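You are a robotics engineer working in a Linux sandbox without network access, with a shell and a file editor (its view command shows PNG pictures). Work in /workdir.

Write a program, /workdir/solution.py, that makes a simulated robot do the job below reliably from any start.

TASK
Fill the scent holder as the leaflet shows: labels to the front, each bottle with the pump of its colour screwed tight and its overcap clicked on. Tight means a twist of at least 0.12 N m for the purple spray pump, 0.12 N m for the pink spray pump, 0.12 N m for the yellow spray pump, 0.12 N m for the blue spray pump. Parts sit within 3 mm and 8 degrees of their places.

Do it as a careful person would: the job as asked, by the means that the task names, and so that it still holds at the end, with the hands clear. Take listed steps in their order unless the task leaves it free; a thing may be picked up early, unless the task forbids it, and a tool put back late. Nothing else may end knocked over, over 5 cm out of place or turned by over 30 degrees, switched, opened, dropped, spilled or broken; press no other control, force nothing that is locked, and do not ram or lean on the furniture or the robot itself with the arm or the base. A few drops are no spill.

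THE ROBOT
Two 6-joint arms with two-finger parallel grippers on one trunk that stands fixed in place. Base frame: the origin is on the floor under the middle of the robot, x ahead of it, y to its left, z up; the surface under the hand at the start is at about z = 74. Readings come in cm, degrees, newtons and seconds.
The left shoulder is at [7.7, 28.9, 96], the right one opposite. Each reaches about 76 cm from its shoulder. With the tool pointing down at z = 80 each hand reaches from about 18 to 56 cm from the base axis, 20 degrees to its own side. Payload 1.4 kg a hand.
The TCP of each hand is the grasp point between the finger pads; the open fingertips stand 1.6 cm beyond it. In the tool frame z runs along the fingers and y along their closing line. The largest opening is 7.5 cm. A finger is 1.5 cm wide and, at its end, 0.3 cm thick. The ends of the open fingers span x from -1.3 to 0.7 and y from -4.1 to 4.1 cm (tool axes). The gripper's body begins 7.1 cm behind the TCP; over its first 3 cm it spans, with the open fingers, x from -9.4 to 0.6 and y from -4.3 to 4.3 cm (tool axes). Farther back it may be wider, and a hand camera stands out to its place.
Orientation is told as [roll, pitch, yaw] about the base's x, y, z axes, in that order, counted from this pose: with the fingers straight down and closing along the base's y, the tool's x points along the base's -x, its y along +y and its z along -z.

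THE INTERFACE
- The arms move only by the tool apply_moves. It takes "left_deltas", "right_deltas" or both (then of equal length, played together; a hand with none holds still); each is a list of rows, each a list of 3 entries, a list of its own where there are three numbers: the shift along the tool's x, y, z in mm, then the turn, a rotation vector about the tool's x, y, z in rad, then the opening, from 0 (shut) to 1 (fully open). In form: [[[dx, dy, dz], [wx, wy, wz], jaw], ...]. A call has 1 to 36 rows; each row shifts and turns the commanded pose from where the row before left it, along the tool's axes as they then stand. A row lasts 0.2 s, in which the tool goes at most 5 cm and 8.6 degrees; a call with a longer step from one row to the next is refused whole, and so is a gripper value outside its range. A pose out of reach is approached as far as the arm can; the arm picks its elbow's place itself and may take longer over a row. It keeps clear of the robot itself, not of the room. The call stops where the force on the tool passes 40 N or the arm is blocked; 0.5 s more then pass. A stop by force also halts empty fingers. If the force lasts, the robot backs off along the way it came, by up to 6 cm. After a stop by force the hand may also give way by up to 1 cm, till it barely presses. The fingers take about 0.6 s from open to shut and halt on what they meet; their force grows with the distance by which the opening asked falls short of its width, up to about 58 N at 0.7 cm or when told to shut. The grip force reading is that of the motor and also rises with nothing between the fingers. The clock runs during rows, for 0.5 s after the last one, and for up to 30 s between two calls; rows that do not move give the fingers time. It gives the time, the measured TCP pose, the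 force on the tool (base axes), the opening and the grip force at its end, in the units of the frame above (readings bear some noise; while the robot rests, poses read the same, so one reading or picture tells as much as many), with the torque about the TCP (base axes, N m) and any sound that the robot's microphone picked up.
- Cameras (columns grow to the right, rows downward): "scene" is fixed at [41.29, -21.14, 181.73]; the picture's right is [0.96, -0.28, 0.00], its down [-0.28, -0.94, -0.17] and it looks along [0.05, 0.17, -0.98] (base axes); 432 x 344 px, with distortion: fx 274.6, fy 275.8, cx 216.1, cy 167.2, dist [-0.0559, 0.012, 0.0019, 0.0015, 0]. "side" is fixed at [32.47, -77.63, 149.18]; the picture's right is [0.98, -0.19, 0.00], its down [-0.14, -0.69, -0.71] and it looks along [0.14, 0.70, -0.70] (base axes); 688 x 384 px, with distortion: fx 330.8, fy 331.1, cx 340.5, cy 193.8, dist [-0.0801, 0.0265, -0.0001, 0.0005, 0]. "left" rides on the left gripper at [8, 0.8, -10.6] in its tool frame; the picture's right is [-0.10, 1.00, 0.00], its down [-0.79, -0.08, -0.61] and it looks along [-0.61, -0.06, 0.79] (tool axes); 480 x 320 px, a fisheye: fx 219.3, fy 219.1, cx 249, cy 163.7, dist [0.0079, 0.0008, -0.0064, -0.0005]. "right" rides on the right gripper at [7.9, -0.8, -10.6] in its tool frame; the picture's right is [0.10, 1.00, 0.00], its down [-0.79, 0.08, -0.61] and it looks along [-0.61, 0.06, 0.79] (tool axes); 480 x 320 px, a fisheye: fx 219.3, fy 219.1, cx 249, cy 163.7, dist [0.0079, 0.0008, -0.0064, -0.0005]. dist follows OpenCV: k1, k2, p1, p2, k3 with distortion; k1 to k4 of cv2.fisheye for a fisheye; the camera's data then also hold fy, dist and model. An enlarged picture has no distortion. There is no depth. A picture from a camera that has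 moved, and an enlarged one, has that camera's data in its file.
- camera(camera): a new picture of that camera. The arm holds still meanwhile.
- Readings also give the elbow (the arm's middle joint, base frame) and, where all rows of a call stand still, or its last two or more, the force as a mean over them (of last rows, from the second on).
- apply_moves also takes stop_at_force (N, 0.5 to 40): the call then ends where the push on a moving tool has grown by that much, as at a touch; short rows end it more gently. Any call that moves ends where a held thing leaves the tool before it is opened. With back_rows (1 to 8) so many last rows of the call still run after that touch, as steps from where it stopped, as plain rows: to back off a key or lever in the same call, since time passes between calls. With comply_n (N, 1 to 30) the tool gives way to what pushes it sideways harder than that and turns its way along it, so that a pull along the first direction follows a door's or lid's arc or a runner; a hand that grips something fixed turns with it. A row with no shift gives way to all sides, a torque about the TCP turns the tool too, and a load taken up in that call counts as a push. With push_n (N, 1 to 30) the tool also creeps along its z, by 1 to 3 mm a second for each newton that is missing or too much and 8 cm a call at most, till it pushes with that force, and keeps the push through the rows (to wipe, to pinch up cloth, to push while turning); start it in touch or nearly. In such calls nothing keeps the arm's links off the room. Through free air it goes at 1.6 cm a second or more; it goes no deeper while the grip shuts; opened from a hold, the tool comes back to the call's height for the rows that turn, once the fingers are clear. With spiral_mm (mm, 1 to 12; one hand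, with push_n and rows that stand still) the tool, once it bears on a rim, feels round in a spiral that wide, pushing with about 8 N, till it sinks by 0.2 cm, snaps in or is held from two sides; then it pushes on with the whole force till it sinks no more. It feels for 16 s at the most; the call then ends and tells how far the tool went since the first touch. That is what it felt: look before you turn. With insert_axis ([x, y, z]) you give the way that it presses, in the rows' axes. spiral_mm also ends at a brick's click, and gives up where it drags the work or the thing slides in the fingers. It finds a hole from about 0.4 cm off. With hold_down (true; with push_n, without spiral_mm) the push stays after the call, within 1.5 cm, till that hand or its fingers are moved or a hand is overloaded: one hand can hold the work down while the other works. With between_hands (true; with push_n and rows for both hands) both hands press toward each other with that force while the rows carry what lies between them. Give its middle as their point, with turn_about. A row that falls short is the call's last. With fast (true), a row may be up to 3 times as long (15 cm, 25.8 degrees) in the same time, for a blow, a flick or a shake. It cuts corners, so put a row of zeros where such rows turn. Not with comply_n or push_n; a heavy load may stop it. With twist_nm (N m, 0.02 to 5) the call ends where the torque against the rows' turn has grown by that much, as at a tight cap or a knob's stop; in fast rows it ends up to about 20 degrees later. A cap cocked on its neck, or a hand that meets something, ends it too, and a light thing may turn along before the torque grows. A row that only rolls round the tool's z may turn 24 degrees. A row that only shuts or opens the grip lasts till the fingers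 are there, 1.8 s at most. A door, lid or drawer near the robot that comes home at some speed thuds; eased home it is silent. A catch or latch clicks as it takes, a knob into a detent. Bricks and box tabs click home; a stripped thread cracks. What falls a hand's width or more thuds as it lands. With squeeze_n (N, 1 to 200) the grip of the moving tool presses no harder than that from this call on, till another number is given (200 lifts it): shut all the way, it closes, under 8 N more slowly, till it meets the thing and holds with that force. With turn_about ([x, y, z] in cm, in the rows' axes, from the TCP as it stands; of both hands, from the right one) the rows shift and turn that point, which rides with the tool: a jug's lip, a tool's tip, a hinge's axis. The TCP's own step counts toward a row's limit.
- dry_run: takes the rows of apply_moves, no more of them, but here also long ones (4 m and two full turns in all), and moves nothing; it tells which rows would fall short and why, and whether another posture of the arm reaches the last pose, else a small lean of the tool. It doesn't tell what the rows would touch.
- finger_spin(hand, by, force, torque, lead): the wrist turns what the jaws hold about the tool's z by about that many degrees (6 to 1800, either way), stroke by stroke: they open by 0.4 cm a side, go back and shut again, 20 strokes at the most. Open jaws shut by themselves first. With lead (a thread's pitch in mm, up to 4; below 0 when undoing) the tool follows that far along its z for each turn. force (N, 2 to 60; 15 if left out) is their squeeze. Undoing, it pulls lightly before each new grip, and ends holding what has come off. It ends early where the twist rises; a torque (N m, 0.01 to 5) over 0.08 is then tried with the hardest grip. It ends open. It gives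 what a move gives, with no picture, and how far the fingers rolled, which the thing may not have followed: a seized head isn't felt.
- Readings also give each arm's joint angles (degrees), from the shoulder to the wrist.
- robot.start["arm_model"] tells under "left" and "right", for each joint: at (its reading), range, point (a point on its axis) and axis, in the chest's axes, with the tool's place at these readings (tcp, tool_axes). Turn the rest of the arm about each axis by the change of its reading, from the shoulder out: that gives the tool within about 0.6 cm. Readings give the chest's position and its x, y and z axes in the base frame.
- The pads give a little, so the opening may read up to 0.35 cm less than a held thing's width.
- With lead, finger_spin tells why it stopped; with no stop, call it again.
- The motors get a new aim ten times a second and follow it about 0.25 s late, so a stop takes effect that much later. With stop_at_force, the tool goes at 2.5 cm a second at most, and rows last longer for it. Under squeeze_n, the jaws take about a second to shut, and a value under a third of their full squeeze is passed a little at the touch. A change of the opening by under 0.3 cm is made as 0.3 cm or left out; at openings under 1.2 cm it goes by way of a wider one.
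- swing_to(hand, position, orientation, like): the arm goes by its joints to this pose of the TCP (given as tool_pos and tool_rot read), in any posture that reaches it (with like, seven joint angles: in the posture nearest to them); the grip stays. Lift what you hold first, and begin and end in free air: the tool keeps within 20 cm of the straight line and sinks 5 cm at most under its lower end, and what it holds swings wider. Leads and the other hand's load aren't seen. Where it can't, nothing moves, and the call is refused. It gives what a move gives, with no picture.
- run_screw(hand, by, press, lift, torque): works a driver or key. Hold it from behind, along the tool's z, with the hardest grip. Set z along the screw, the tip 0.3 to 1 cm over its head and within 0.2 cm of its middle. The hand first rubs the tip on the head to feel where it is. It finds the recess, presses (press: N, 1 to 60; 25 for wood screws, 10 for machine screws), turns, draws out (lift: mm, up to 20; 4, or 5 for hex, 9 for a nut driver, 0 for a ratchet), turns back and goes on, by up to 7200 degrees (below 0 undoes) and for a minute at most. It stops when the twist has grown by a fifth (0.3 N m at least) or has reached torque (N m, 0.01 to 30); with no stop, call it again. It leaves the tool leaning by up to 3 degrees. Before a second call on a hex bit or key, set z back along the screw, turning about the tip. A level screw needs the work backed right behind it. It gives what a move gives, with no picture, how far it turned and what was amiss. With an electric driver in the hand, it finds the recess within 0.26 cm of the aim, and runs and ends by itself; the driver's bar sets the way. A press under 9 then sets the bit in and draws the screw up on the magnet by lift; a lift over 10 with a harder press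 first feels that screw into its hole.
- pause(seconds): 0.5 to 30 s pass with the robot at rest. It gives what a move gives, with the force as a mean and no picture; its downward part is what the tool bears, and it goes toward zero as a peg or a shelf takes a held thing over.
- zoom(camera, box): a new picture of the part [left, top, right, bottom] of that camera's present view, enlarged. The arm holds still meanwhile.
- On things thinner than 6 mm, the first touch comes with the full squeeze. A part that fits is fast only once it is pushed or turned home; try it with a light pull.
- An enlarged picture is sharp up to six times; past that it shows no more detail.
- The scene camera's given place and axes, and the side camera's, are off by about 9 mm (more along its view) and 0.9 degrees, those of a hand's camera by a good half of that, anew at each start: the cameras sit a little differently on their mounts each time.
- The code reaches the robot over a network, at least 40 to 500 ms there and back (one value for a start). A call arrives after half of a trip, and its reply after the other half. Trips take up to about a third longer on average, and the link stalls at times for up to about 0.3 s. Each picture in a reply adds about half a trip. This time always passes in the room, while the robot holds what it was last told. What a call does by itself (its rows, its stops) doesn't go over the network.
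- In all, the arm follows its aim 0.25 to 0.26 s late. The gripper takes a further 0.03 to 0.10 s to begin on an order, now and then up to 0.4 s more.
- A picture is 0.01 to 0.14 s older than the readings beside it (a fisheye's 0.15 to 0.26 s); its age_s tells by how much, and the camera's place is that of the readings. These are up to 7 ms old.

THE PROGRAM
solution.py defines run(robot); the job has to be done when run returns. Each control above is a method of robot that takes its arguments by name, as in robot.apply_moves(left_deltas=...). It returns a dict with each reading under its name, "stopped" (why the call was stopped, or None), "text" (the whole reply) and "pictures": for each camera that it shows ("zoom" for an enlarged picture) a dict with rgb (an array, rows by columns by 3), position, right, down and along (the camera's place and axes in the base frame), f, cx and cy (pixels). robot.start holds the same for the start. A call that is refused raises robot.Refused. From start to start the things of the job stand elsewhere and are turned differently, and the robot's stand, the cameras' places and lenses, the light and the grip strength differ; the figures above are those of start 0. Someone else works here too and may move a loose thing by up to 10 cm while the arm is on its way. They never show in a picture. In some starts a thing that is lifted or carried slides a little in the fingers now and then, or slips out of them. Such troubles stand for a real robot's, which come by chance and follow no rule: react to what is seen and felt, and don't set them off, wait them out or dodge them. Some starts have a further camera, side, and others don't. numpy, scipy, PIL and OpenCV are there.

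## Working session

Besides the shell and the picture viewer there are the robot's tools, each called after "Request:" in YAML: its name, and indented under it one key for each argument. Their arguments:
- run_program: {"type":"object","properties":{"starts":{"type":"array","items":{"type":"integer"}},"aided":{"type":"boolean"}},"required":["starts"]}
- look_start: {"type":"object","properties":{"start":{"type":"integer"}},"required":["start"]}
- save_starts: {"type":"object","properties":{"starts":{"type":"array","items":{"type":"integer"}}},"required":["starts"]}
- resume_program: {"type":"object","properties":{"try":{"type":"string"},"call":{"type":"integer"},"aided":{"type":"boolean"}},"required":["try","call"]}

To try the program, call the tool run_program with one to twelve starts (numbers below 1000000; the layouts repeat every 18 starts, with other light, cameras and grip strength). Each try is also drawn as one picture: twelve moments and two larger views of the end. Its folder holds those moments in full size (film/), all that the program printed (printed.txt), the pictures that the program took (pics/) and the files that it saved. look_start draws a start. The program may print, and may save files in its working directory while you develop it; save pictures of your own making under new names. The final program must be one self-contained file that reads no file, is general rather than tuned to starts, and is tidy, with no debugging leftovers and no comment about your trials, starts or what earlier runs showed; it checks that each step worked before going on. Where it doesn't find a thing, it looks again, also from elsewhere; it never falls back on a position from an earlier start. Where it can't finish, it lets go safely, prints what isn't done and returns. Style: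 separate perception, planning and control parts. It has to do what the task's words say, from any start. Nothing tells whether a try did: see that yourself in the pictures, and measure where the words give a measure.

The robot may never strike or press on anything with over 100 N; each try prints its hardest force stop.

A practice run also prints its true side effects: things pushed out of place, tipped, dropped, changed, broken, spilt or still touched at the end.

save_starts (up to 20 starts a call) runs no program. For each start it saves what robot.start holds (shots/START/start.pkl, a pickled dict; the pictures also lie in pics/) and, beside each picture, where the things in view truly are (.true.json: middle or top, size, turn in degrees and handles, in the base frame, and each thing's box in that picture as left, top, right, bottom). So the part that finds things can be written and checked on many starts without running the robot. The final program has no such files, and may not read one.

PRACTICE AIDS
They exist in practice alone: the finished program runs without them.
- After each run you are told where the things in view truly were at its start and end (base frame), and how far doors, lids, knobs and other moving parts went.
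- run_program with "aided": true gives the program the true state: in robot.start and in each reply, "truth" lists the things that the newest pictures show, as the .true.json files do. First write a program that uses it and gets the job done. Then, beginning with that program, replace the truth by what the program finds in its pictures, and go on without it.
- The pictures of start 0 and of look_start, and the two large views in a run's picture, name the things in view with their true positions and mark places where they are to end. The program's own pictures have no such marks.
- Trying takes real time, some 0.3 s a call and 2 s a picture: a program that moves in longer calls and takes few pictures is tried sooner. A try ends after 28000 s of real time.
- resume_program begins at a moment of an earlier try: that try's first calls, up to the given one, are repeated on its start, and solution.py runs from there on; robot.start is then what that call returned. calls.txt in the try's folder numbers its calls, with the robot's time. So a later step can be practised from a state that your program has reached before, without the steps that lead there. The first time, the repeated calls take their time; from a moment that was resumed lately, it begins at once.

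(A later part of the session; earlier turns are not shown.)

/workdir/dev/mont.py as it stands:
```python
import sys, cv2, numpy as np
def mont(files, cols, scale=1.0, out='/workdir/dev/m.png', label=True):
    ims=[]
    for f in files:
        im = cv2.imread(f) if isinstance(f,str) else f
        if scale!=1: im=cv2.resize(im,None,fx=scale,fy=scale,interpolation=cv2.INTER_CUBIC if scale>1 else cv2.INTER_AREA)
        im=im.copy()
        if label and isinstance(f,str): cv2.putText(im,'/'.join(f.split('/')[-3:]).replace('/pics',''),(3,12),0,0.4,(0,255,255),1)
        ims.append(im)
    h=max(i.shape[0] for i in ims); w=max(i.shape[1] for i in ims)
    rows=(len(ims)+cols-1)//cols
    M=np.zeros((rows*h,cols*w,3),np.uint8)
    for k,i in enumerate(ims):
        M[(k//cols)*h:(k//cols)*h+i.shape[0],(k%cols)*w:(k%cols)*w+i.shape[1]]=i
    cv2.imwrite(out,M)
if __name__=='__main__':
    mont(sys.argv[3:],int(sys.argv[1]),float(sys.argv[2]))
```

Request:
run_program:
  starts: [8]
  aided: true

```text
start 8: the program ran to its end; ended at 1 s after 14 calls; force stops 0; side effects: none; picture: runs/003_start8/film.png
truly, at the start (base frame, cm): purple scent bottle middle [70.0, 25.6, 78.9], turned -102.0 degrees; pink scent bottle middle [50.8, 30.3, 78.9], turned 113.0 degrees; yellow scent bottle middle [33.6, 27.3, 78.9], turned -45.0 degrees; blue scent bottle middle [60.5, 16.3, 78.9], turned 102.0 degrees; purple spray pump middle [54.2, -33.7, 80.0], turned -104.0 degrees; purple overcap middle [37.0, -23.3, 75.5], turned -125.0 degrees; pink spray pump middle [56.9, -22.9, 80.0], turned -104.0 degrees; pink overcap middle [33.5, -32.5, 75.5], turned -102.0 degrees; yellow spray pump middle [52.8, -39.2, 80.0], turned -104.0 degrees; yellow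 overcap middle [42.2, -6.7, 75.5], turned -52.0 degrees; blue spray pump middle [55.5, -28.3, 80.0], turned -104.0 degrees; blue overcap middle [39.4, -31.1, 75.5], turned -5.0 degrees; pump stand middle [54.8, -31.0, 77.7], turned -104.0 degrees
truly, at the end (base frame, cm): purple scent bottle middle [70.0, 25.6, 78.9], turned -102.0 degrees; pink scent bottle middle [50.8, 30.3, 78.9], turned 113.0 degrees; yellow scent bottle middle [33.6, 27.3, 78.9], turned -45.0 degrees; blue scent bottle middle [60.5, 16.3, 78.9], turned 102.0 degrees; purple spray pump middle [54.2, -33.7, 80.0], turned -104.0 degrees; purple overcap middle [37.0, -23.3, 75.5], turned -125.0 degrees; pink spray pump middle [56.9, -22.9, 80.0], turned -104.0 degrees; pink overcap middle [33.5, -32.5, 75.5], turned -102.0 degrees; yellow spray pump middle [52.8, -39.2, 80.0], turned -104.0 degrees; yellow overcap middle [42.2, -6.7, 75.5], turned -52.0 degrees; blue spray pump middle [55.5, -28.3, 80.0], turned -104.0 degrees; blue overcap middle [39.4, -31.1, 75.5], turned -5.0 degrees; pump stand middle [54.8, -31.0, 77.7], turned -104.0 degrees
ray([-0.0758, -0.9971,  0.    ]), 'down': array([-0.9719,  0.0739, -0.2236]), 'along': array([ 0.223 , -0.017 , -0.9747]), 'f': 1992.4, 'cx': 8.8, 'cy': 637.3, 'age_s': 0.109, 'rgb': (343, 432, 3)}
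scene [110, 140, 240, 200] 3.30 times; it has an f, cx and cy of its own {'position': array([ 24.48,  -6.49, 176.96]), 'right': array([-0.0758, -0.9971,  0.    ]), 'down': array([-0.9719,  0.0739, -0.2236]), 'along': array([ 0.223 , -0.017 , -0.9747]), 'f': 1164.6, 'cx': 353.0, 'cy': 162.5, 'age_s': 0.066, 'rgb': (343, 432, 3)}
scene [240, 110, 340, 170] 4.28 times; it has an f, cx and cy of its own {'position': array([ 24.48,  -6.49, 176.96]), 'right': array([-0.0758, -0.9971,  0.    ]), 'down': array([-0.9719,  0.0739, -0.2236]), 'along': array([ 0.223 , -0.017 , -0.9747]), 'f': 1509.6, 'cx': -102.4, 'cy': 288.6, 'age_s': 0.089, 'rgb': (343, 432, 3)}
scene [250, 180, 322, 230] 5.96 times; it has an f, cx and cy of its own {'position': array([ 24.48,  -6.49, 176.96]), 'right': array([-0.0758, -0.9971,  0.    ]), 'down': array([-0.9719,  0.0739, -0.2236]), 'along': array([ 0.223 , -0.017 , -0.9747]), 'f': 2100.0, 'cx': -201.8, 'cy': -53.4, 'age_s': 0.112, 'rgb': (343, 432, 3)}
scene [70, 85, 142, 150] 5.20 times; it has an f, cx and cy of its own {'position': array([ 24.48,  -6.49, 176.96]), 'right': array([-0.0758, -0.9971,  0.    ]), 'down': array([-0.9719,  0.0739, -0.2236]), 'along': array([ 0.223 , -0.017 , -0.9747]), 'f': 1831.9, 'cx': 794.6, 'cy': 432.5, 'age_s': 0.069, 'rgb': (343, 432, 3)}
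side [0, 0, 688, 384] 0.94 times; it has an f, cx and cy of its own {'position': array([ 73.68, -54.28, 158.42]), 'right': array([0.9135, 0.4067, 0.    ]), 'down': array([ 0.3284, -0.7376, -0.59  ]), 'along': array([-0.24  ,  0.539 , -0.8074]), 'f': 357.7, 'cx': 340.9, 'cy': 192.8, 'age_s': 0.072, 'rgb': (382, 688, 3)}
left [100, 50, 380, 250] 1.31 times; it has an f, cx and cy of its own {'position': array([ 22.44,  14.5 , 107.15]), 'right': array([ 0.1099,  0.9938, -0.0124]), 'down': array([ 0.7867, -0.0793,  0.6123]), 'along': array([ 0.6076, -0.0771, -0.7905]), 'f': 287.8, 'cx': 261.2, 'cy': 268.0, 'age_s': 0.199, 'rgb': (480, 480, 3)}
right [100, 50, 380, 250] 1.31 times; it has an f, cx and cy of its own {'position': array([ 19.27, -45.7 , 106.85]), 'right': array([-8.390e-02,  9.964e-01,  2.000e-04]), 'down': array([0.8026, 0.0674, 0.5927]), 'along': array([ 0.5907,  0.0498, -0.8054]), 'f': 287.8, 'cx': 261.2, 'cy': 268.0, 'age_s': 0.188, 'rgb': (480, 480, 3)}
```

```bash
cd /workdir; ls -R runs/003_start8; cat runs/003_start8/printed.txt | head -20 | cut -c1-400; cat runs/003_start8/calls.txt; python3 dev/mont.py 4 1 $(ls runs/003_start8/pics/*zoom*.png | head -12)
```

```text
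runs/003_start8:
calls.txt
film
film.png
pics
printed.txt
solution.py

runs/003_start8/film:
00_0s.png
01_0s.png
02_0s.png
03_0s.png
04_0s.png
05_0s.png
06_1s.png
07_1s.png
08_1s.png
09_1s.png
10_1s.png
11_1s.png

runs/003_start8/pics:
000_left.json
000_left.png
000_right.json
000_right.png
000_scene.json
000_scene.png
000_side.json
000_side.png
001_zoom.json
001_zoom.png
002_zoom.json
002_zoom.png
003_zoom.json
003_zoom.png
004_zoom.json
004_zoom.png
005_zoom.json
005_zoom.png
006_zoom.json
006_zoom.png
007_zoom.json
007_zoom.png
008_zoom.json
008_zoom.png
009_zoom.json
009_zoom.png
010_zoom.json
010_zoom.png
011_zoom.json
011_zoom.png
012_zoom.json
012_zoom.png
013_zoom.json
013_zoom.png
014_zoom.json
014_zoom.png
dict_keys(['stopped', 'text', 'clock', 'left_tool_pos', 'left_tool_rot', 'left_wrist_force', 'left_ft_torque', 'left_gripper_width', 'left_grasp_force', 'left_joint angles', 'left_elbow', 'right_tool_pos', 'right_tool_rot', 'right_wrist_force', 'right_ft_torque', 'right_gripper_width', 'right_grasp_force', 'right_joint angles', 'right_elbow', 'chest position', 'chest axes', 'truth', 'pictures', 'a
{'name': 'purple scent bottle', 'centre': [70.0, 25.6, 78.9], 'size': [4.2, 4.2, 9.8], 'yaw': -102.0, 'tilt': 0, 'foot_top_z': [74.0, 83.8]}
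{'name': 'pink scent bottle', 'centre': [50.8, 30.3, 78.9], 'size': [4.2, 4.2, 9.8], 'yaw': 113.0, 'tilt': 0, 'foot_top_z': [74.0, 83.8]}
{'name': 'yellow scent bottle', 'centre': [33.6, 27.3, 78.9], 'size': [4.2, 4.2, 9.8], 'yaw': -45.0, 'tilt': 0, 'foot_top_z': [74.0, 83.8]}
{'name': 'blue scent bottle', 'centre': [60.5, 16.3, 78.9], 'size': [4.2, 4.2, 9.8], 'yaw': 102.0, 'tilt': 0, 'foot_top_z': [74.0, 83.8]}
{'name': 'purple spray pump', 'centre': [54.2, -33.7, 80.0], 'size': [2.7, 2.7, 10.8], 'yaw': -104.0, 'tilt': 0, 'foot_top_z': [74.6, 85.4]}
{'name': 'purple overcap', 'centre': [37.0, -23.3, 75.5], 'size': [2.5, 2.5, 3.0], 'yaw': -125.0, 'tilt': 0, 'foot_top_z': [74.0, 77.0]}
{'name': 'pink spray pump', 'centre': [56.9, -22.9, 80.0], 'size': [2.7, 2.7, 10.8], 'yaw': -104.0, 'tilt': 0, 'foot_top_z': [74.6, 85.4]}
{'name': 'pink overcap', 'centre': [33.5, -32.5, 75.5], 'size': [2.5, 2.5, 3.0], 'yaw': -102.0, 'tilt': 0, 'foot_top_z': [74.0, 77.0]}
{'name': 'yellow spray pump', 'centre': [52.8, -39.2, 80.0], 'size': [2.7, 2.7, 10.8], 'yaw': -104.0, 'tilt': 0, 'foot_top_z': [74.6, 85.4]}
{'name': 'yellow overcap', 'centre': [42.2, -6.7, 75.5], 'size': [2.5, 2.5, 3.0], 'yaw': -52.0, 'tilt': 0, 'foot_top_z': [74.0, 77.0]}
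{'name': 'blue spray pump', 'centre': [55.5, -28.3, 80.0], 'size': [2.7, 2.7, 10.8], 'yaw': -104.0, 'tilt': 0, 'foot_top_z': [74.6, 85.4]}
{'name': 'blue overcap', 'centre': [39.4, -31.1, 75.5], 'size': [2.5, 2.5, 3.0], 'yaw': -5.0, 'tilt': 0, 'foot_top_z': [74.0, 77.0]}
{'name': 'pump stand', 'centre': [54.8, -31.0, 77.7], 'size': [22.0, 5.6, 7.4], 'yaw': -104.0, 'tilt': 0, 'foot_top_z': [74.0, 81.4]}
scene [105, 0, 285, 120] 2.36 times; it has an f, cx and cy of its own {'position': array([ 24.48,  -6.49, 176.96]), 'right': array([-0.0758, -0.9971,  0.    ]), 'down': array([-0.9719,  0.0739, -0.2236]), 'along': array([ 0.223 , -0.017 , -0.9747]), 'f': 830.6, 'cx': 267.4, 'cy': 427.3, 'age_s': 0.072, 'rgb': (343, 432, 3)}
scene [105, 0, 195, 60] 4.68 times; it has an f, cx and cy of its own {'position': array([ 24.48,  -6.49, 176.96]), 'right': array([-0.0758, -0.9971,  0.    ]), 'down': array([-0.9719,  0.0739, -0.2236]), 'along': array([ 0.223 , -0.017 , -0.9747]), 'f': 1650.5, 'cx': 531.5, 'cy': 821.2, 'age_s': 0.106, 'rgb': (343, 432, 3)}
scene [105, 55, 195, 115] 4.72 times; it has an f, cx and cy of its own {'position': array([ 24.48,  -6.49, 176.96]), 'right': array([-0.0758, -0.9971,  0.    ]), 'down': array([-0.9719,  0.0739, -0.2236]), 'along': array([ 0.223 , -0.017 , -0.9747]), 'f': 1664.2, 'cx': 532.0, 'cy': 562.0, 'age_s': 0.062, 'rgb': (343, 432, 3)}
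scene [160, 0, 250, 60] 4.72 times; it has an f, cx and cy of its own {'position': array([ 24.48,  -6.49, 176.96]), 'right': array([-0.0758, -0.9971,  0.    ]), 'down': array([-0.9719,  0.0739, -0.2236]), 'along': array([ 0.223 , -0.017 , -0.9747]), 'f': 1665.7, 'cx': 270.0, 'cy': 825.4, 'age_s': 0.096, 'rgb': (343, 432, 3)}
scene [160, 55, 250, 115] 4.76 times; it has an f, cx and cy of its own {'position': array([ 24.48,  -6.49, 176.96]), 'right': array([-0.0758, -0.9971,  0.    ]), 'down': array([-0.9719,  0.0739, -0.2236]), 'along': array([ 0.223 , -0.017 , -0.9747]), 'f': 1678.1, 'cx': 269.6, 'cy': 563.9, 'age_s': 0.052, 'rgb': (343, 432, 3)}
scene [215, 0, 290, 60] 5.55 times; it has an f, cx and cy of its own {'position': array([ 24.48,  -6.49, 176.96]), 'right': array([-0.0758, -0.9971,  0.    ]), 'down': array([-0.9719,  0.0739, -0.2236]), 'along': array([ 0.223 , -0.017 , -0.9747]), 'f': 1957.0, 'cx': 11.6, 'cy': 939.6, 'age_s': 0.076, 'rgb': (343, 432, 3)}
1 0.1 s zoom
2 0.1 s zoom
3 0.2 s zoom
4 0.3 s zoom
5 0.4 s zoom
6 0.5 s zoom
7 0.6 s zoom
8 0.7 s zoom
9 0.8 s zoom
10 0.9 s zoom
11 1.0 s zoom
12 1.1 s zoom
13 1.2 s zoom
14 1.3 s zoom
```

View /workdir/dev/m.png

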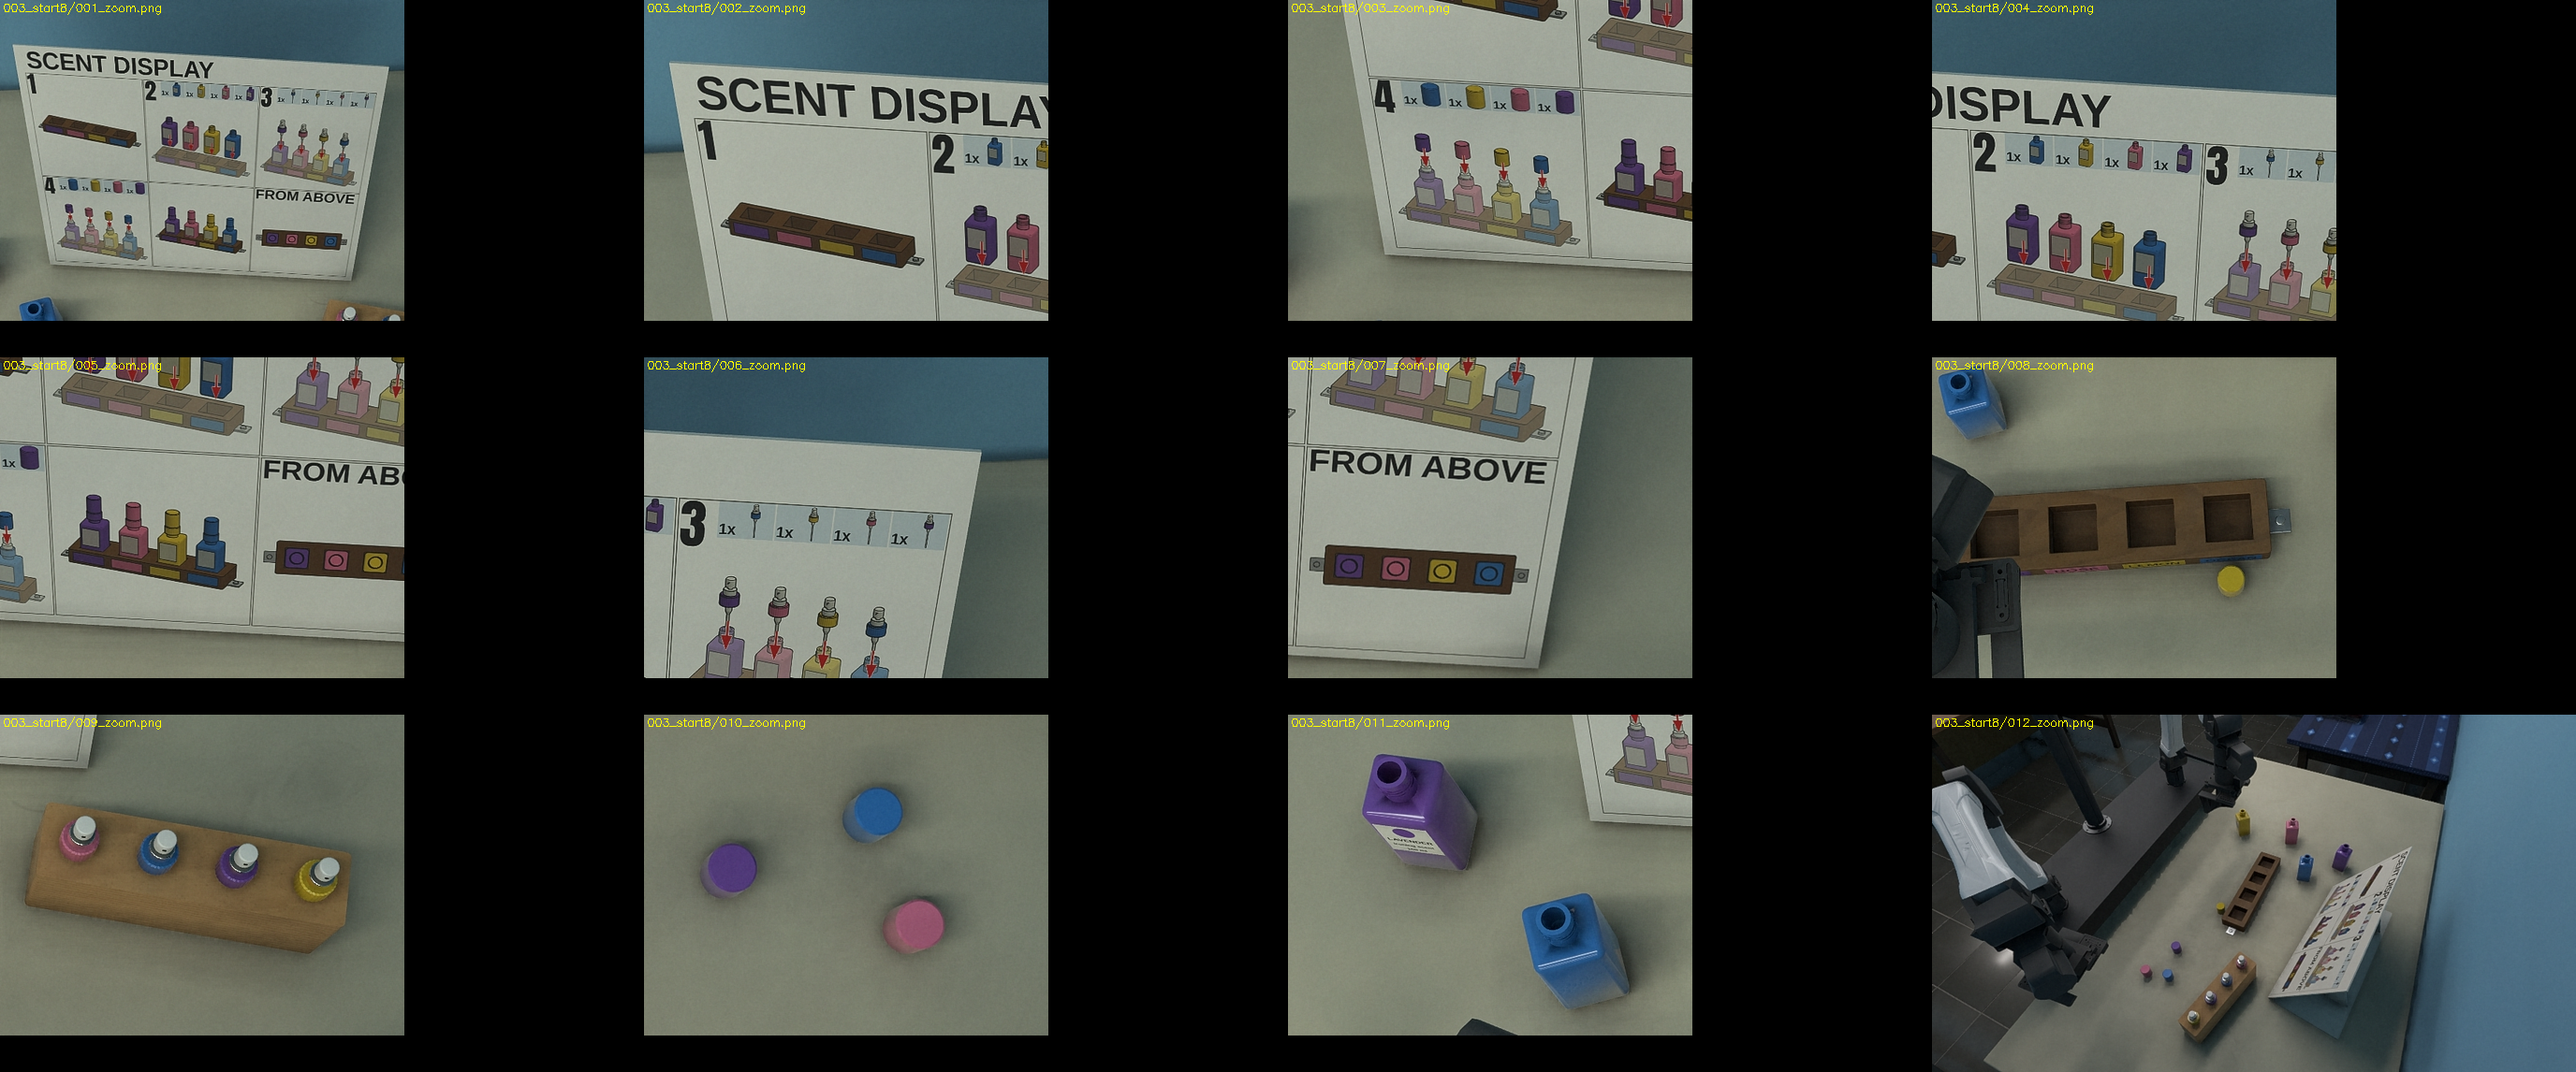

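View /workdir/runs/003_start8/film.png

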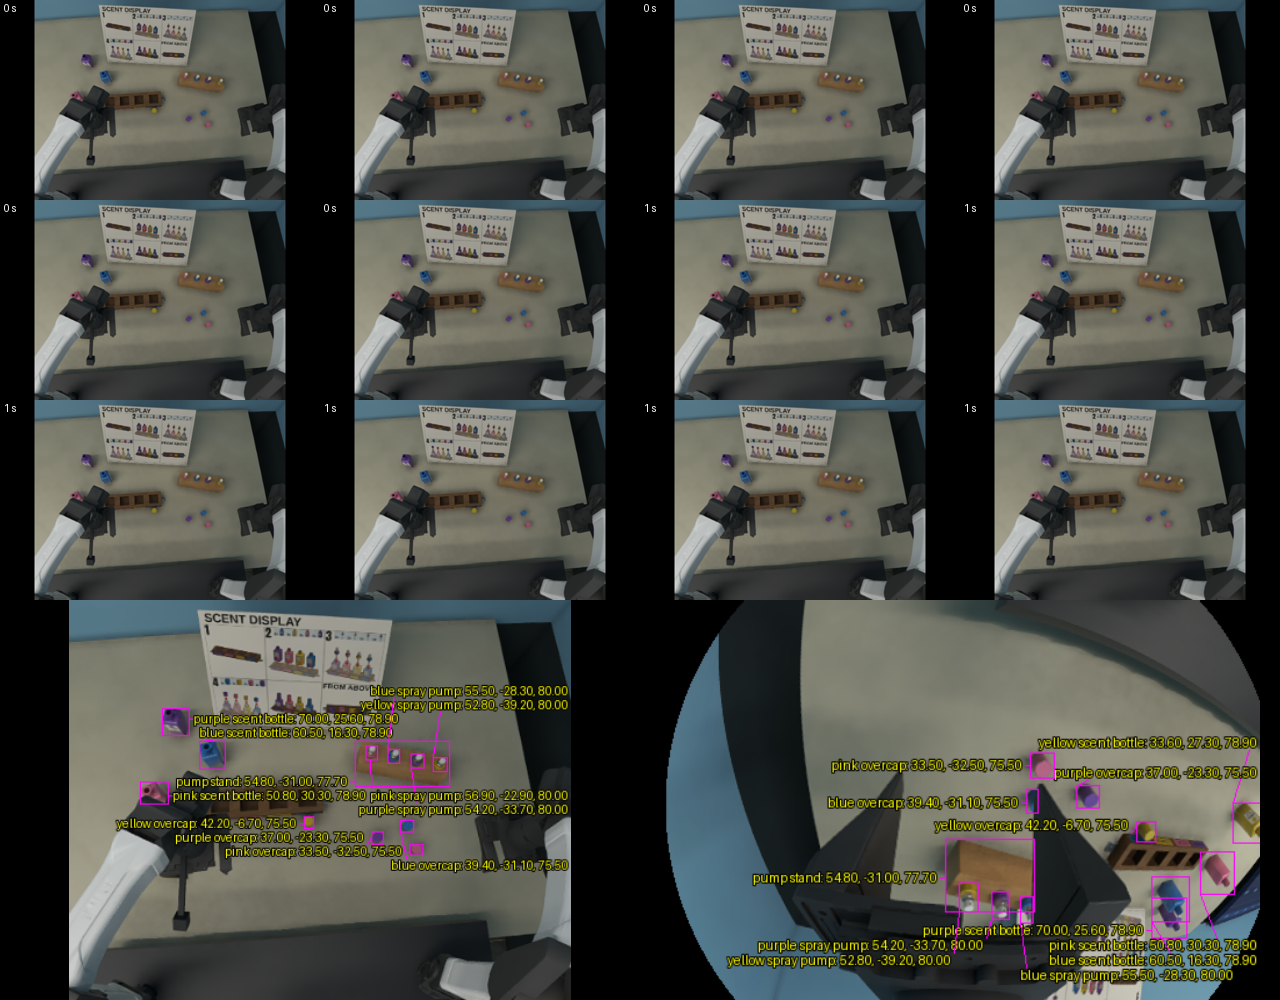

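```bash
cd /workdir; ls . runs dev; python3 dev/mont.py 3 1 $(for i in 0 3 7 9 14 15; do echo shots/$i/pics/000_left.png; done)
```

```text
.:
dev
pics
runs
shots
solution.py
start0

dev:
m.png
mont.py

runs:
002_start1
003_start8
```

View /workdir/dev/m.png

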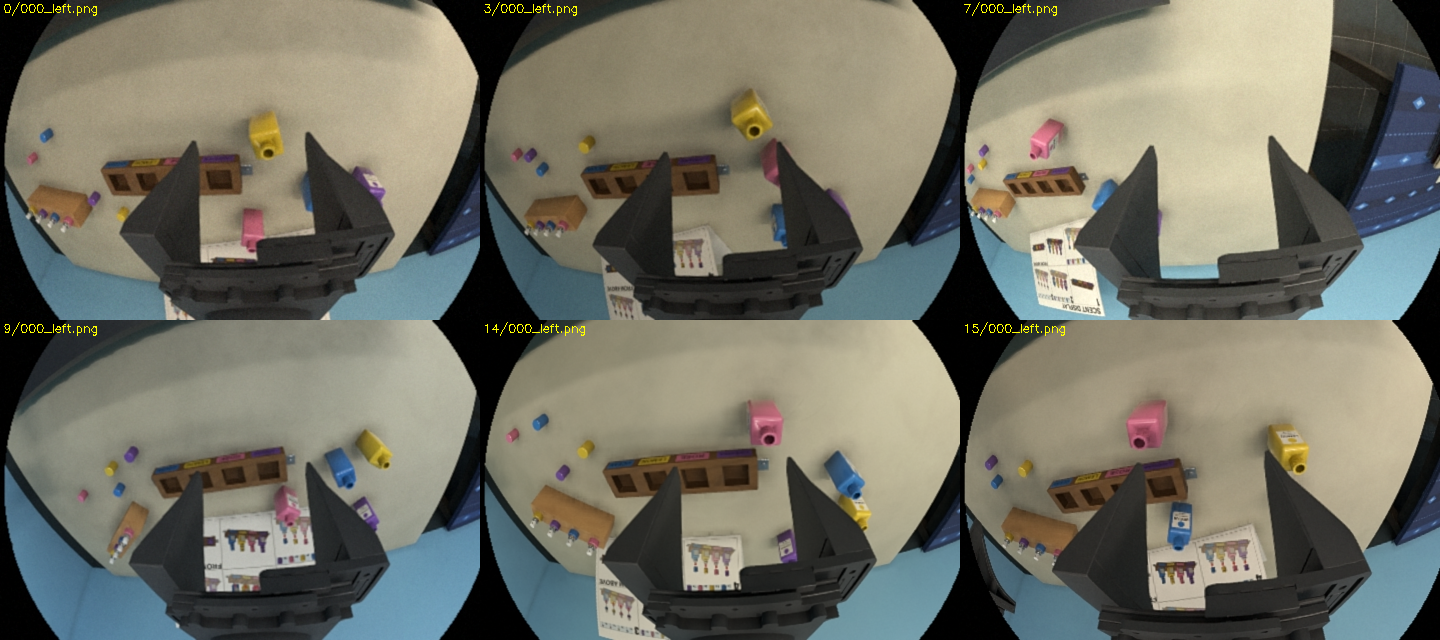

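```bash
cd /workdir; cat > dev/kin.py <<'E'
import numpy as np, pickle
from scipy.spatial.transform import Rotation as Rot
R0=np.diag([-1.,1,-1])
def rot_read(rpy): return Rot.from_euler('xyz',rpy,degrees=True).as_matrix()@R0
class Kin:
    def __init__(s,start,hand):
        m=start['arm_model'][hand]; ix=[0,1,3,4,5,6]
        C=np.array(start['chest axes']).T; c=np.array(start['chest position'])
        s.at=np.radians(np.array(m['at'])[ix]); s.ax=np.array(m['axis'])[ix]@C.T; s.ax/=np.linalg.norm(s.ax,axis=1)[:,None]
        s.pt=np.array(m['point'])[ix]@C.T+c; s.rng=np.radians(np.array(m['range'])[ix])
        s.tcp=C@np.array(m['tcp'])+c; s.R=Rot.from_matrix(C@np.array(m['tool_axes']).T).as_matrix()
    def fk(s,q,jac=False):
        R=np.eye(3); t=np.zeros(3); A=[];P=[]
        for a,p,d in zip(s.ax,s.pt,q-s.at):
            A.append(R@a);P.append(R@p+t)
            r=Rot.from_rotvec(a*d).as_matrix()
            t=t+R@(p-r@p); R=R@r
        p=R@s.tcp+t; Rt=R@s.R
        if not jac: return p,Rt
        A=np.array(A);P=np.array(P)
        return p,Rt,np.vstack([np.cross(A,p-P).T,A.T]),P
    def ik(s,p,R,q0=None,it=60):
        q=s.at.copy() if q0 is None else q0.copy()
        for i in range(it):
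            p1,R1,J,_=s.fk(q,True)
            e=np.r_[p-p1,20*Rot.from_matrix(R@R1.T).as_rotvec()]
            if np.linalg.norm(e)<0.01: break
            J=J.copy(); J[3:]*=20
            dq=np.linalg.solve(J.T@J+1.0*np.eye(6),J.T@e)
            dq*=min(1,0.4/np.abs(dq).max())
            q=np.clip(q+dq,s.rng[:,0],s.rng[:,1])
        return q,np.linalg.norm(e)
E
cd dev; python3 - <<'E'
from kin import *
s=pickle.load(open('../shots/0/start.pkl','rb'))
K=Kin(s,'left')
print(K.R, rot_read(s['left_tool_rot']))
for z in (76,81,84,92,96):
  for tilt in (0,10,20,30,45,60):
    R=Rot.from_euler('y',-tilt,degrees=True).as_matrix()@R0
    ok=[]
    q=None
    for r in np.arange(10,80,1.):
        q,e=K.ik(np.array([6+r,30,z]),R,q)
        if e<0.05: ok.append((r,np.degrees(q).round().tolist()))
        else: q=None
    print(z,tilt,ok[0],ok[-4],ok[-1])
for i in range(18):
    s=pickle.load(open(f'../shots/{i}/start.pkl','rb'))
    print(i,s['arm_model']['left']['point'][0],s['arm_model']['right']['point'][0],s['chest position'],end=';')
E
```

```text
[[-0.99987172  0.01516683 -0.00514878]
 [ 0.01523199  0.99980127 -0.01286072]
 [ 0.0049527  -0.01293749 -0.99990404]] [[-0.99986293  0.01564219 -0.00542682]
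 [ 0.0157071   0.99980302 -0.01213326]
 [ 0.00523596 -0.01221683 -0.99991166]]
76 0 (np.float64(10.0), [-0.0, 2.0, 165.0, 14.0, 90.0, -0.0]) (np.float64(46.0), [-0.0, 66.0, 53.0, 61.0, 90.0, 0.0]) (np.float64(49.0), [-0.0, 83.0, 20.0, 78.0, 90.0, 0.0])
76 10 (np.float64(10.0), [-0.0, -11.0, 173.0, 8.0, 90.0, -0.0]) (np.float64(50.0), [-0.0, 65.0, 55.0, 51.0, 90.0, 0.0]) (np.float64(53.0), [-0.0, 79.0, 26.0, 65.0, 90.0, 0.0])
76 20 (np.float64(14.0), [-0.0, -10.0, 174.0, -4.0, 90.0, -0.0]) (np.float64(54.0), [-0.0, 64.0, 56.0, 39.0, 90.0, 0.0]) (np.float64(57.0), [-0.0, 77.0, 31.0, 52.0, 90.0, 0.0])
76 30 (np.float64(19.0), [-0.0, -1.0, 173.0, -22.0, 90.0, -0.0]) (np.float64(58.0), [-0.0, 65.0, 58.0, 27.0, 90.0, 0.0]) (np.float64(61.0), [-0.0, 77.0, 33.0, 40.0, 90.0, 0.0])
76 45 (np.float64(25.0), [-0.0, 17.0, 174.0, -55.0, 90.0, -0.0]) (np.float64(64.0), [-0.0, 69.0, 56.0, 10.0, 90.0, 0.0]) (np.float64(67.0), [-0.0, 82.0, 30.0, 23.0, 90.0, 0.0])
76 60 (np.float64(32.0), [-0.0, 39.0, 167.0, -86.0, 90.0, 0.0]) (np.float64(69.0), [-0.0, 76.0, 53.0, -9.0, 90.0, 0.0]) (np.float64(72.0), [-0.0, 92.0, 20.0, 9.0, 90.0, 0.0])
81 0 (np.float64(10.0), [-0.0, -15.0, 159.0, 35.0, 90.0, -0.0]) (np.float64(45.0), [-0.0, 59.0, 55.0, 66.0, 90.0, 0.0]) (np.float64(48.0), [-0.0, 73.0, 29.0, 79.0, 90.0, 0.0])
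81 10 (np.float64(10.0), [-0.0, -30.0, 166.0, 34.0, 90.0, -0.0]) (np.float64(49.0), [-0.0, 58.0, 56.0, 56.0, 90.0, 0.0]) (np.float64(52.0), [-0.0, 71.0, 31.0, 68.0, 90.0, 0.0])
81 20 (np.float64(10.0), [-0.0, -49.0, 172.0, 37.0, 90.0, 0.0]) (np.float64(53.0), [-0.0, 57.0, 58.0, 44.0, 90.0, 0.0]) (np.float64(56.0), [-0.0, 69.0, 35.0, 56.0, 90.0, 0.0])
81 30 (np.float64(13.0), [-0.0, -54.0, 175.0, 29.0, 90.0, -0.0]) (np.float64(58.0), [-0.0, 61.0, 54.0, 35.0, 90.0, 0.0]) (np.float64(61.0), [-0.0, 76.0, 24.0, 50.0, 90.0, 0.0])
81 45 (np.float64(23.0), [-0.0, -18.0, 174.0, -21.0, 90.0, -0.0]) (np.float64(64.0), [-0.0, 64.0, 55.0, 16.0, 90.0, 0.0]) (np.float64(67.0), [-0.0, 79.0, 25.0, 31.0, 90.0, 0.0])
81 60 (np.float64(30.0), [-0.0, 12.0, 173.0, -65.0, 90.0, 0.0]) (np.float64(69.0), [-0.0, 69.0, 55.0, -4.0, 90.0, 0.0]) (np.float64(72.0), [-0.0, 84.0, 25.0, 12.0, 90.0, 0.0])
84 0 (np.float64(10.0), [-0.0, -21.0, 155.0, 46.0, 90.0, -0.0]) (np.float64(44.0), [-0.0, 54.0, 57.0, 68.0, 90.0, 0.0]) (np.float64(47.0), [-0.0, 67.0, 34.0, 80.0, 90.0, 0.0])
84 10 (np.float64(10.0), [-0.0, -36.0, 160.0, 45.0, 90.0, -0.0]) (np.float64(49.0), [-0.0, 57.0, 52.0, 61.0, 90.0, 0.0]) (np.float64(52.0), [-0.0, 76.0, 14.0, 80.0, 90.0, 0.0])
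84 20 (np.float64(10.0), [-0.0, -53.0, 165.0, 47.0, 90.0, 0.0]) (np.float64(53.0), [-0.0, 56.0, 54.0, 50.0, 90.0, 0.0]) (np.float64(56.0), [-0.0, 71.0, 25.0, 64.0, 90.0, 0.0])
84 30 (np.float64(10.0), [0.0, -73.0, 169.0, 54.0, 90.0, 0.0]) (np.float64(57.0), [-0.0, 56.0, 57.0, 38.0, 90.0, 0.0]) (np.float64(60.0), [-0.0, 69.0, 32.0, 50.0, 90.0, 0.0])
84 45 (np.float64(19.0), [-0.0, -52.0, 175.0, 12.0, 90.0, 0.0]) (np.float64(63.0), [-0.0, 59.0, 58.0, 18.0, 90.0, 0.0]) (np.float64(66.0), [-0.0, 71.0, 35.0, 30.0, 90.0, 0.0])
84 60 (np.float64(29.0), [-0.0, -7.0, 173.0, -46.0, 90.0, -0.0]) (np.float64(69.0), [-0.0, 66.0, 54.0, 0.0, 90.0, 0.0]) (np.float64(72.0), [-0.0, 82.0, 21.0, 17.0, 90.0, 0.0])
92 0 (np.float64(10.0), [-0.0, -29.0, 140.0, 69.0, 90.0, -0.0]) (np.float64(41.0), [-0.0, 44.0, 58.0, 78.0, 90.0, 0.0]) (np.float64(44.0), [-0.0, 55.0, 37.0, 88.0, 90.0, 0.0])
92 10 (np.float64(10.0), [-0.0, -40.0, 143.0, 67.0, 90.0, -0.0]) (np.float64(46.0), [-0.0, 46.0, 53.0, 71.0, 90.0, 0.0]) (np.float64(49.0), [-0.0, 61.0, 25.0, 84.0, 90.0, 0.0])
92 20 (np.float64(10.0), [-0.0, -53.0, 147.0, 66.0, 90.0, -0.0]) (np.float64(50.0), [-0.0, 45.0, 55.0, 60.0, 90.0, 0.0]) (np.float64(53.0), [-0.0, 58.0, 31.0, 71.0, 90.0, 0.0])
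92 30 (np.float64(10.0), [-0.0, -66.0, 151.0, 65.0, 90.0, 0.0]) (np.float64(55.0), [-0.0, 48.0, 53.0, 49.0, 90.0, 0.0]) (np.float64(58.0), [-0.0, 63.0, 24.0, 63.0, 90.0, 0.0])
92 45 (np.float64(10.0), [0.0, -87.0, 155.0, 67.0, 90.0, 0.0]) (np.float64(62.0), [-0.0, 52.0, 52.0, 31.0, 90.0, 0.0]) (np.float64(65.0), [-0.0, 72.0, 14.0, 49.0, 90.0, 0.0])
92 60 (np.float64(17.0), [0.0, -88.0, 166.0, 42.0, 90.0, 0.0]) (np.float64(67.0), [-0.0, 54.0, 58.0, 8.0, 90.0, 0.0]) (np.float64(70.0), [-0.0, 66.0, 34.0, 19.0, 90.0, 0.0])
96 0 (np.float64(10.0), [-0.0, -29.0, 131.0, 78.0, 90.0, -0.0]) (np.float64(37.0), [-0.0, 33.0, 67.0, 80.0, 90.0, 0.0]) (np.float64(40.0), [-0.0, 42.0, 52.0, 86.0, 90.0, 0.0])
96 10 (np.float64(10.0), [-0.0, -39.0, 134.0, 75.0, 90.0, -0.0]) (np.float64(43.0), [-0.0, 38.0, 58.0, 74.0, 90.0, 0.0]) (np.float64(46.0), [-0.0, 49.0, 38.0, 83.0, 90.0, 0.0])
96 20 (np.float64(10.0), [-0.0, -50.0, 137.0, 73.0, 90.0, -0.0]) (np.float64(48.0), [-0.0, 40.0, 55.0, 65.0, 90.0, 0.0]) (np.float64(51.0), [-0.0, 53.0, 32.0, 75.0, 90.0, 0.0])
96 30 (np.float64(10.0), [0.0, -61.0, 141.0, 71.0, 90.0, 0.0]) (np.float64(53.0), [-0.0, 42.0, 53.0, 54.0, 90.0, 0.0]) (np.float64(56.0), [-0.0, 57.0, 28.0, 66.0, 90.0, 0.0])
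96 45 (np.float64(10.0), [0.0, -79.0, 146.0, 69.0, 90.0, 0.0]) (np.float64(60.0), [-0.0, 46.0, 54.0, 35.0, 90.0, 0.0]) (np.float64(63.0), [-0.0, 60.0, 28.0, 47.0, 90.0, 0.0])
96 60 (np.float64(15.0), [0.0, -87.0, 156.0, 51.0, 90.0, 0.0]) (np.float64(66.0), [-0.0, 50.0, 57.0, 14.0, 90.0, 0.0]) (np.float64(69.0), [-0.0, 63.0, 33.0, 25.0, 90.0, 0.0])
0 [6.0, 30.0, -4.09] [6.0, -30.0, -4.09] [-0.01, -0.0, 96.0];1 [6.0, 30.0, -4.09] [6.0, -30.0, -4.09] [0.0, -0.02, 96.0];2 [6.0, 30.0, -4.09] [6.0, -30.0, -4.09] [-0.0, -0.01, 96.02];3 [6.0, 30.0, -4.09] [6.0, -30.0, -4.09] [0.01, -0.02, 96.0];4 [6.0, 30.0, -4.09] [6.0, -30.0, -4.09] [0.02, 0.01, 96.02];5 [6.0, 30.0, -4.09] [6.0, -30.0, -4.09] [-0.0, 0.0, 96.0];6 [6.0, 30.0, -4.09] [6.0, -30.0, -4.09] [0.01, 0.01, 95.98];7 [6.0, 30.0, -4.09] [6.0, -30.0, -4.09] [-0.01, -0.01, 96.01];8 [6.0, 30.0, -4.09] [6.0, -30.0, -4.09] [0.0, -0.01, 96.0];9 [6.0, 30.0, -4.09] [6.0, -30.0, -4.09] [0.01, -0.01, 96.0];10 [6.0, 30.0, -4.09] [6.0, -30.0, -4.09] [-0.01, 0.01, 96.01];11 [6.0, 30.0, -4.09] [6.0, -30.0, -4.09] [-0.01, -0.01, 96.0];12 [6.0, 30.0, -4.09] [6.0, -30.0, -4.09] [0.0, -0.01, 96.01];13 [6.0, 30.0, -4.09] [6.0, -30.0, -4.09] [0.01, -0.0, 96.01];14 [6.0, 30.0, -4.09] [6.0, -30.0, -4.09] [-0.0, 0.01, 96.0];15 [6.0, 30.0, -4.09] [6.0, -30.0, -4.09] [-0.01, 0.02, 96.01];16 [6.0, 30.0, -4.09] [6.0, -30.0, -4.09] [-0.01, -0.01, 95.98];17 [6.0, 30.0, -4.09] [6.0, -30.0, -4.09] [0.01, 0.0, 96.0];
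```

```bash
cd /workdir/dev; cat > cam.py <<'E'
import numpy as np, cv2
def project(p,P):
    d=np.asarray(P,float)-p['position']
    x,y,z=d@p['right'],d@p['down'],d@p['along']
    fy=p.get('fy',p['f']); k=p.get('dist')
    if p.get('model')=='fisheye':
        r=np.hypot(x,y)+1e-12; t=np.arctan2(r,z); td=t*(1+k[0]*t**2+k[1]*t**4+k[2]*t**6+k[3]*t**8)
        a,b=x/r*td,y/r*td
    else:
        a,b=x/z,y/z
        if k is not None:
            r2=a*a+b*b; s=1+k[0]*r2+k[1]*r2**2+k[4]*r2**3
            a,b=a*s+2*k[2]*a*b+k[3]*(r2+2*a*a), b*s+k[2]*(r2+2*b*b)+2*k[3]*a*b
    return np.stack([p['cx']+p['f']*a,p['cy']+fy*b],-1)
def ortho(p,z,res=0.25,x0=20,x1=100,y0=-65,y1=60):
    X,Y=np.meshgrid(np.arange(x1,x0,-res),np.arange(y1,y0,-res),indexing='ij')
    uv=project(p,np.stack([X,Y,np.full_like(X,z)],-1)).astype(np.float32)
    return cv2.remap(p['rgb'],uv[...,0],uv[...,1],cv2.INTER_CUBIC),X,Y
E
python3 - <<'E'
from cam import *; from mont import mont
import pickle
ims=[]
for i in range(18):
    s=pickle.load(open(f'../shots/{i}/start.pkl','rb'))
    im,X,Y=ortho(s['pictures']['scene'],77,0.33)
    im=im[...,::-1].copy()
    for yy in (30,-30):
        cv2.circle(im,(int((60-yy)/.33),int((100-6)/.33)),int(47/.33),(0,0,255),1)
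        cv2.circle(im,(int((60-yy)/.33),int((100-6)/.33)),int(60/.33),(0,255,0),1)
    cv2.putText(im,str(i),(3,15),0,0.6,(0,255,255),2)
    ims.append(im)
mont(ims,4)
E
```

```text
(no output)
```

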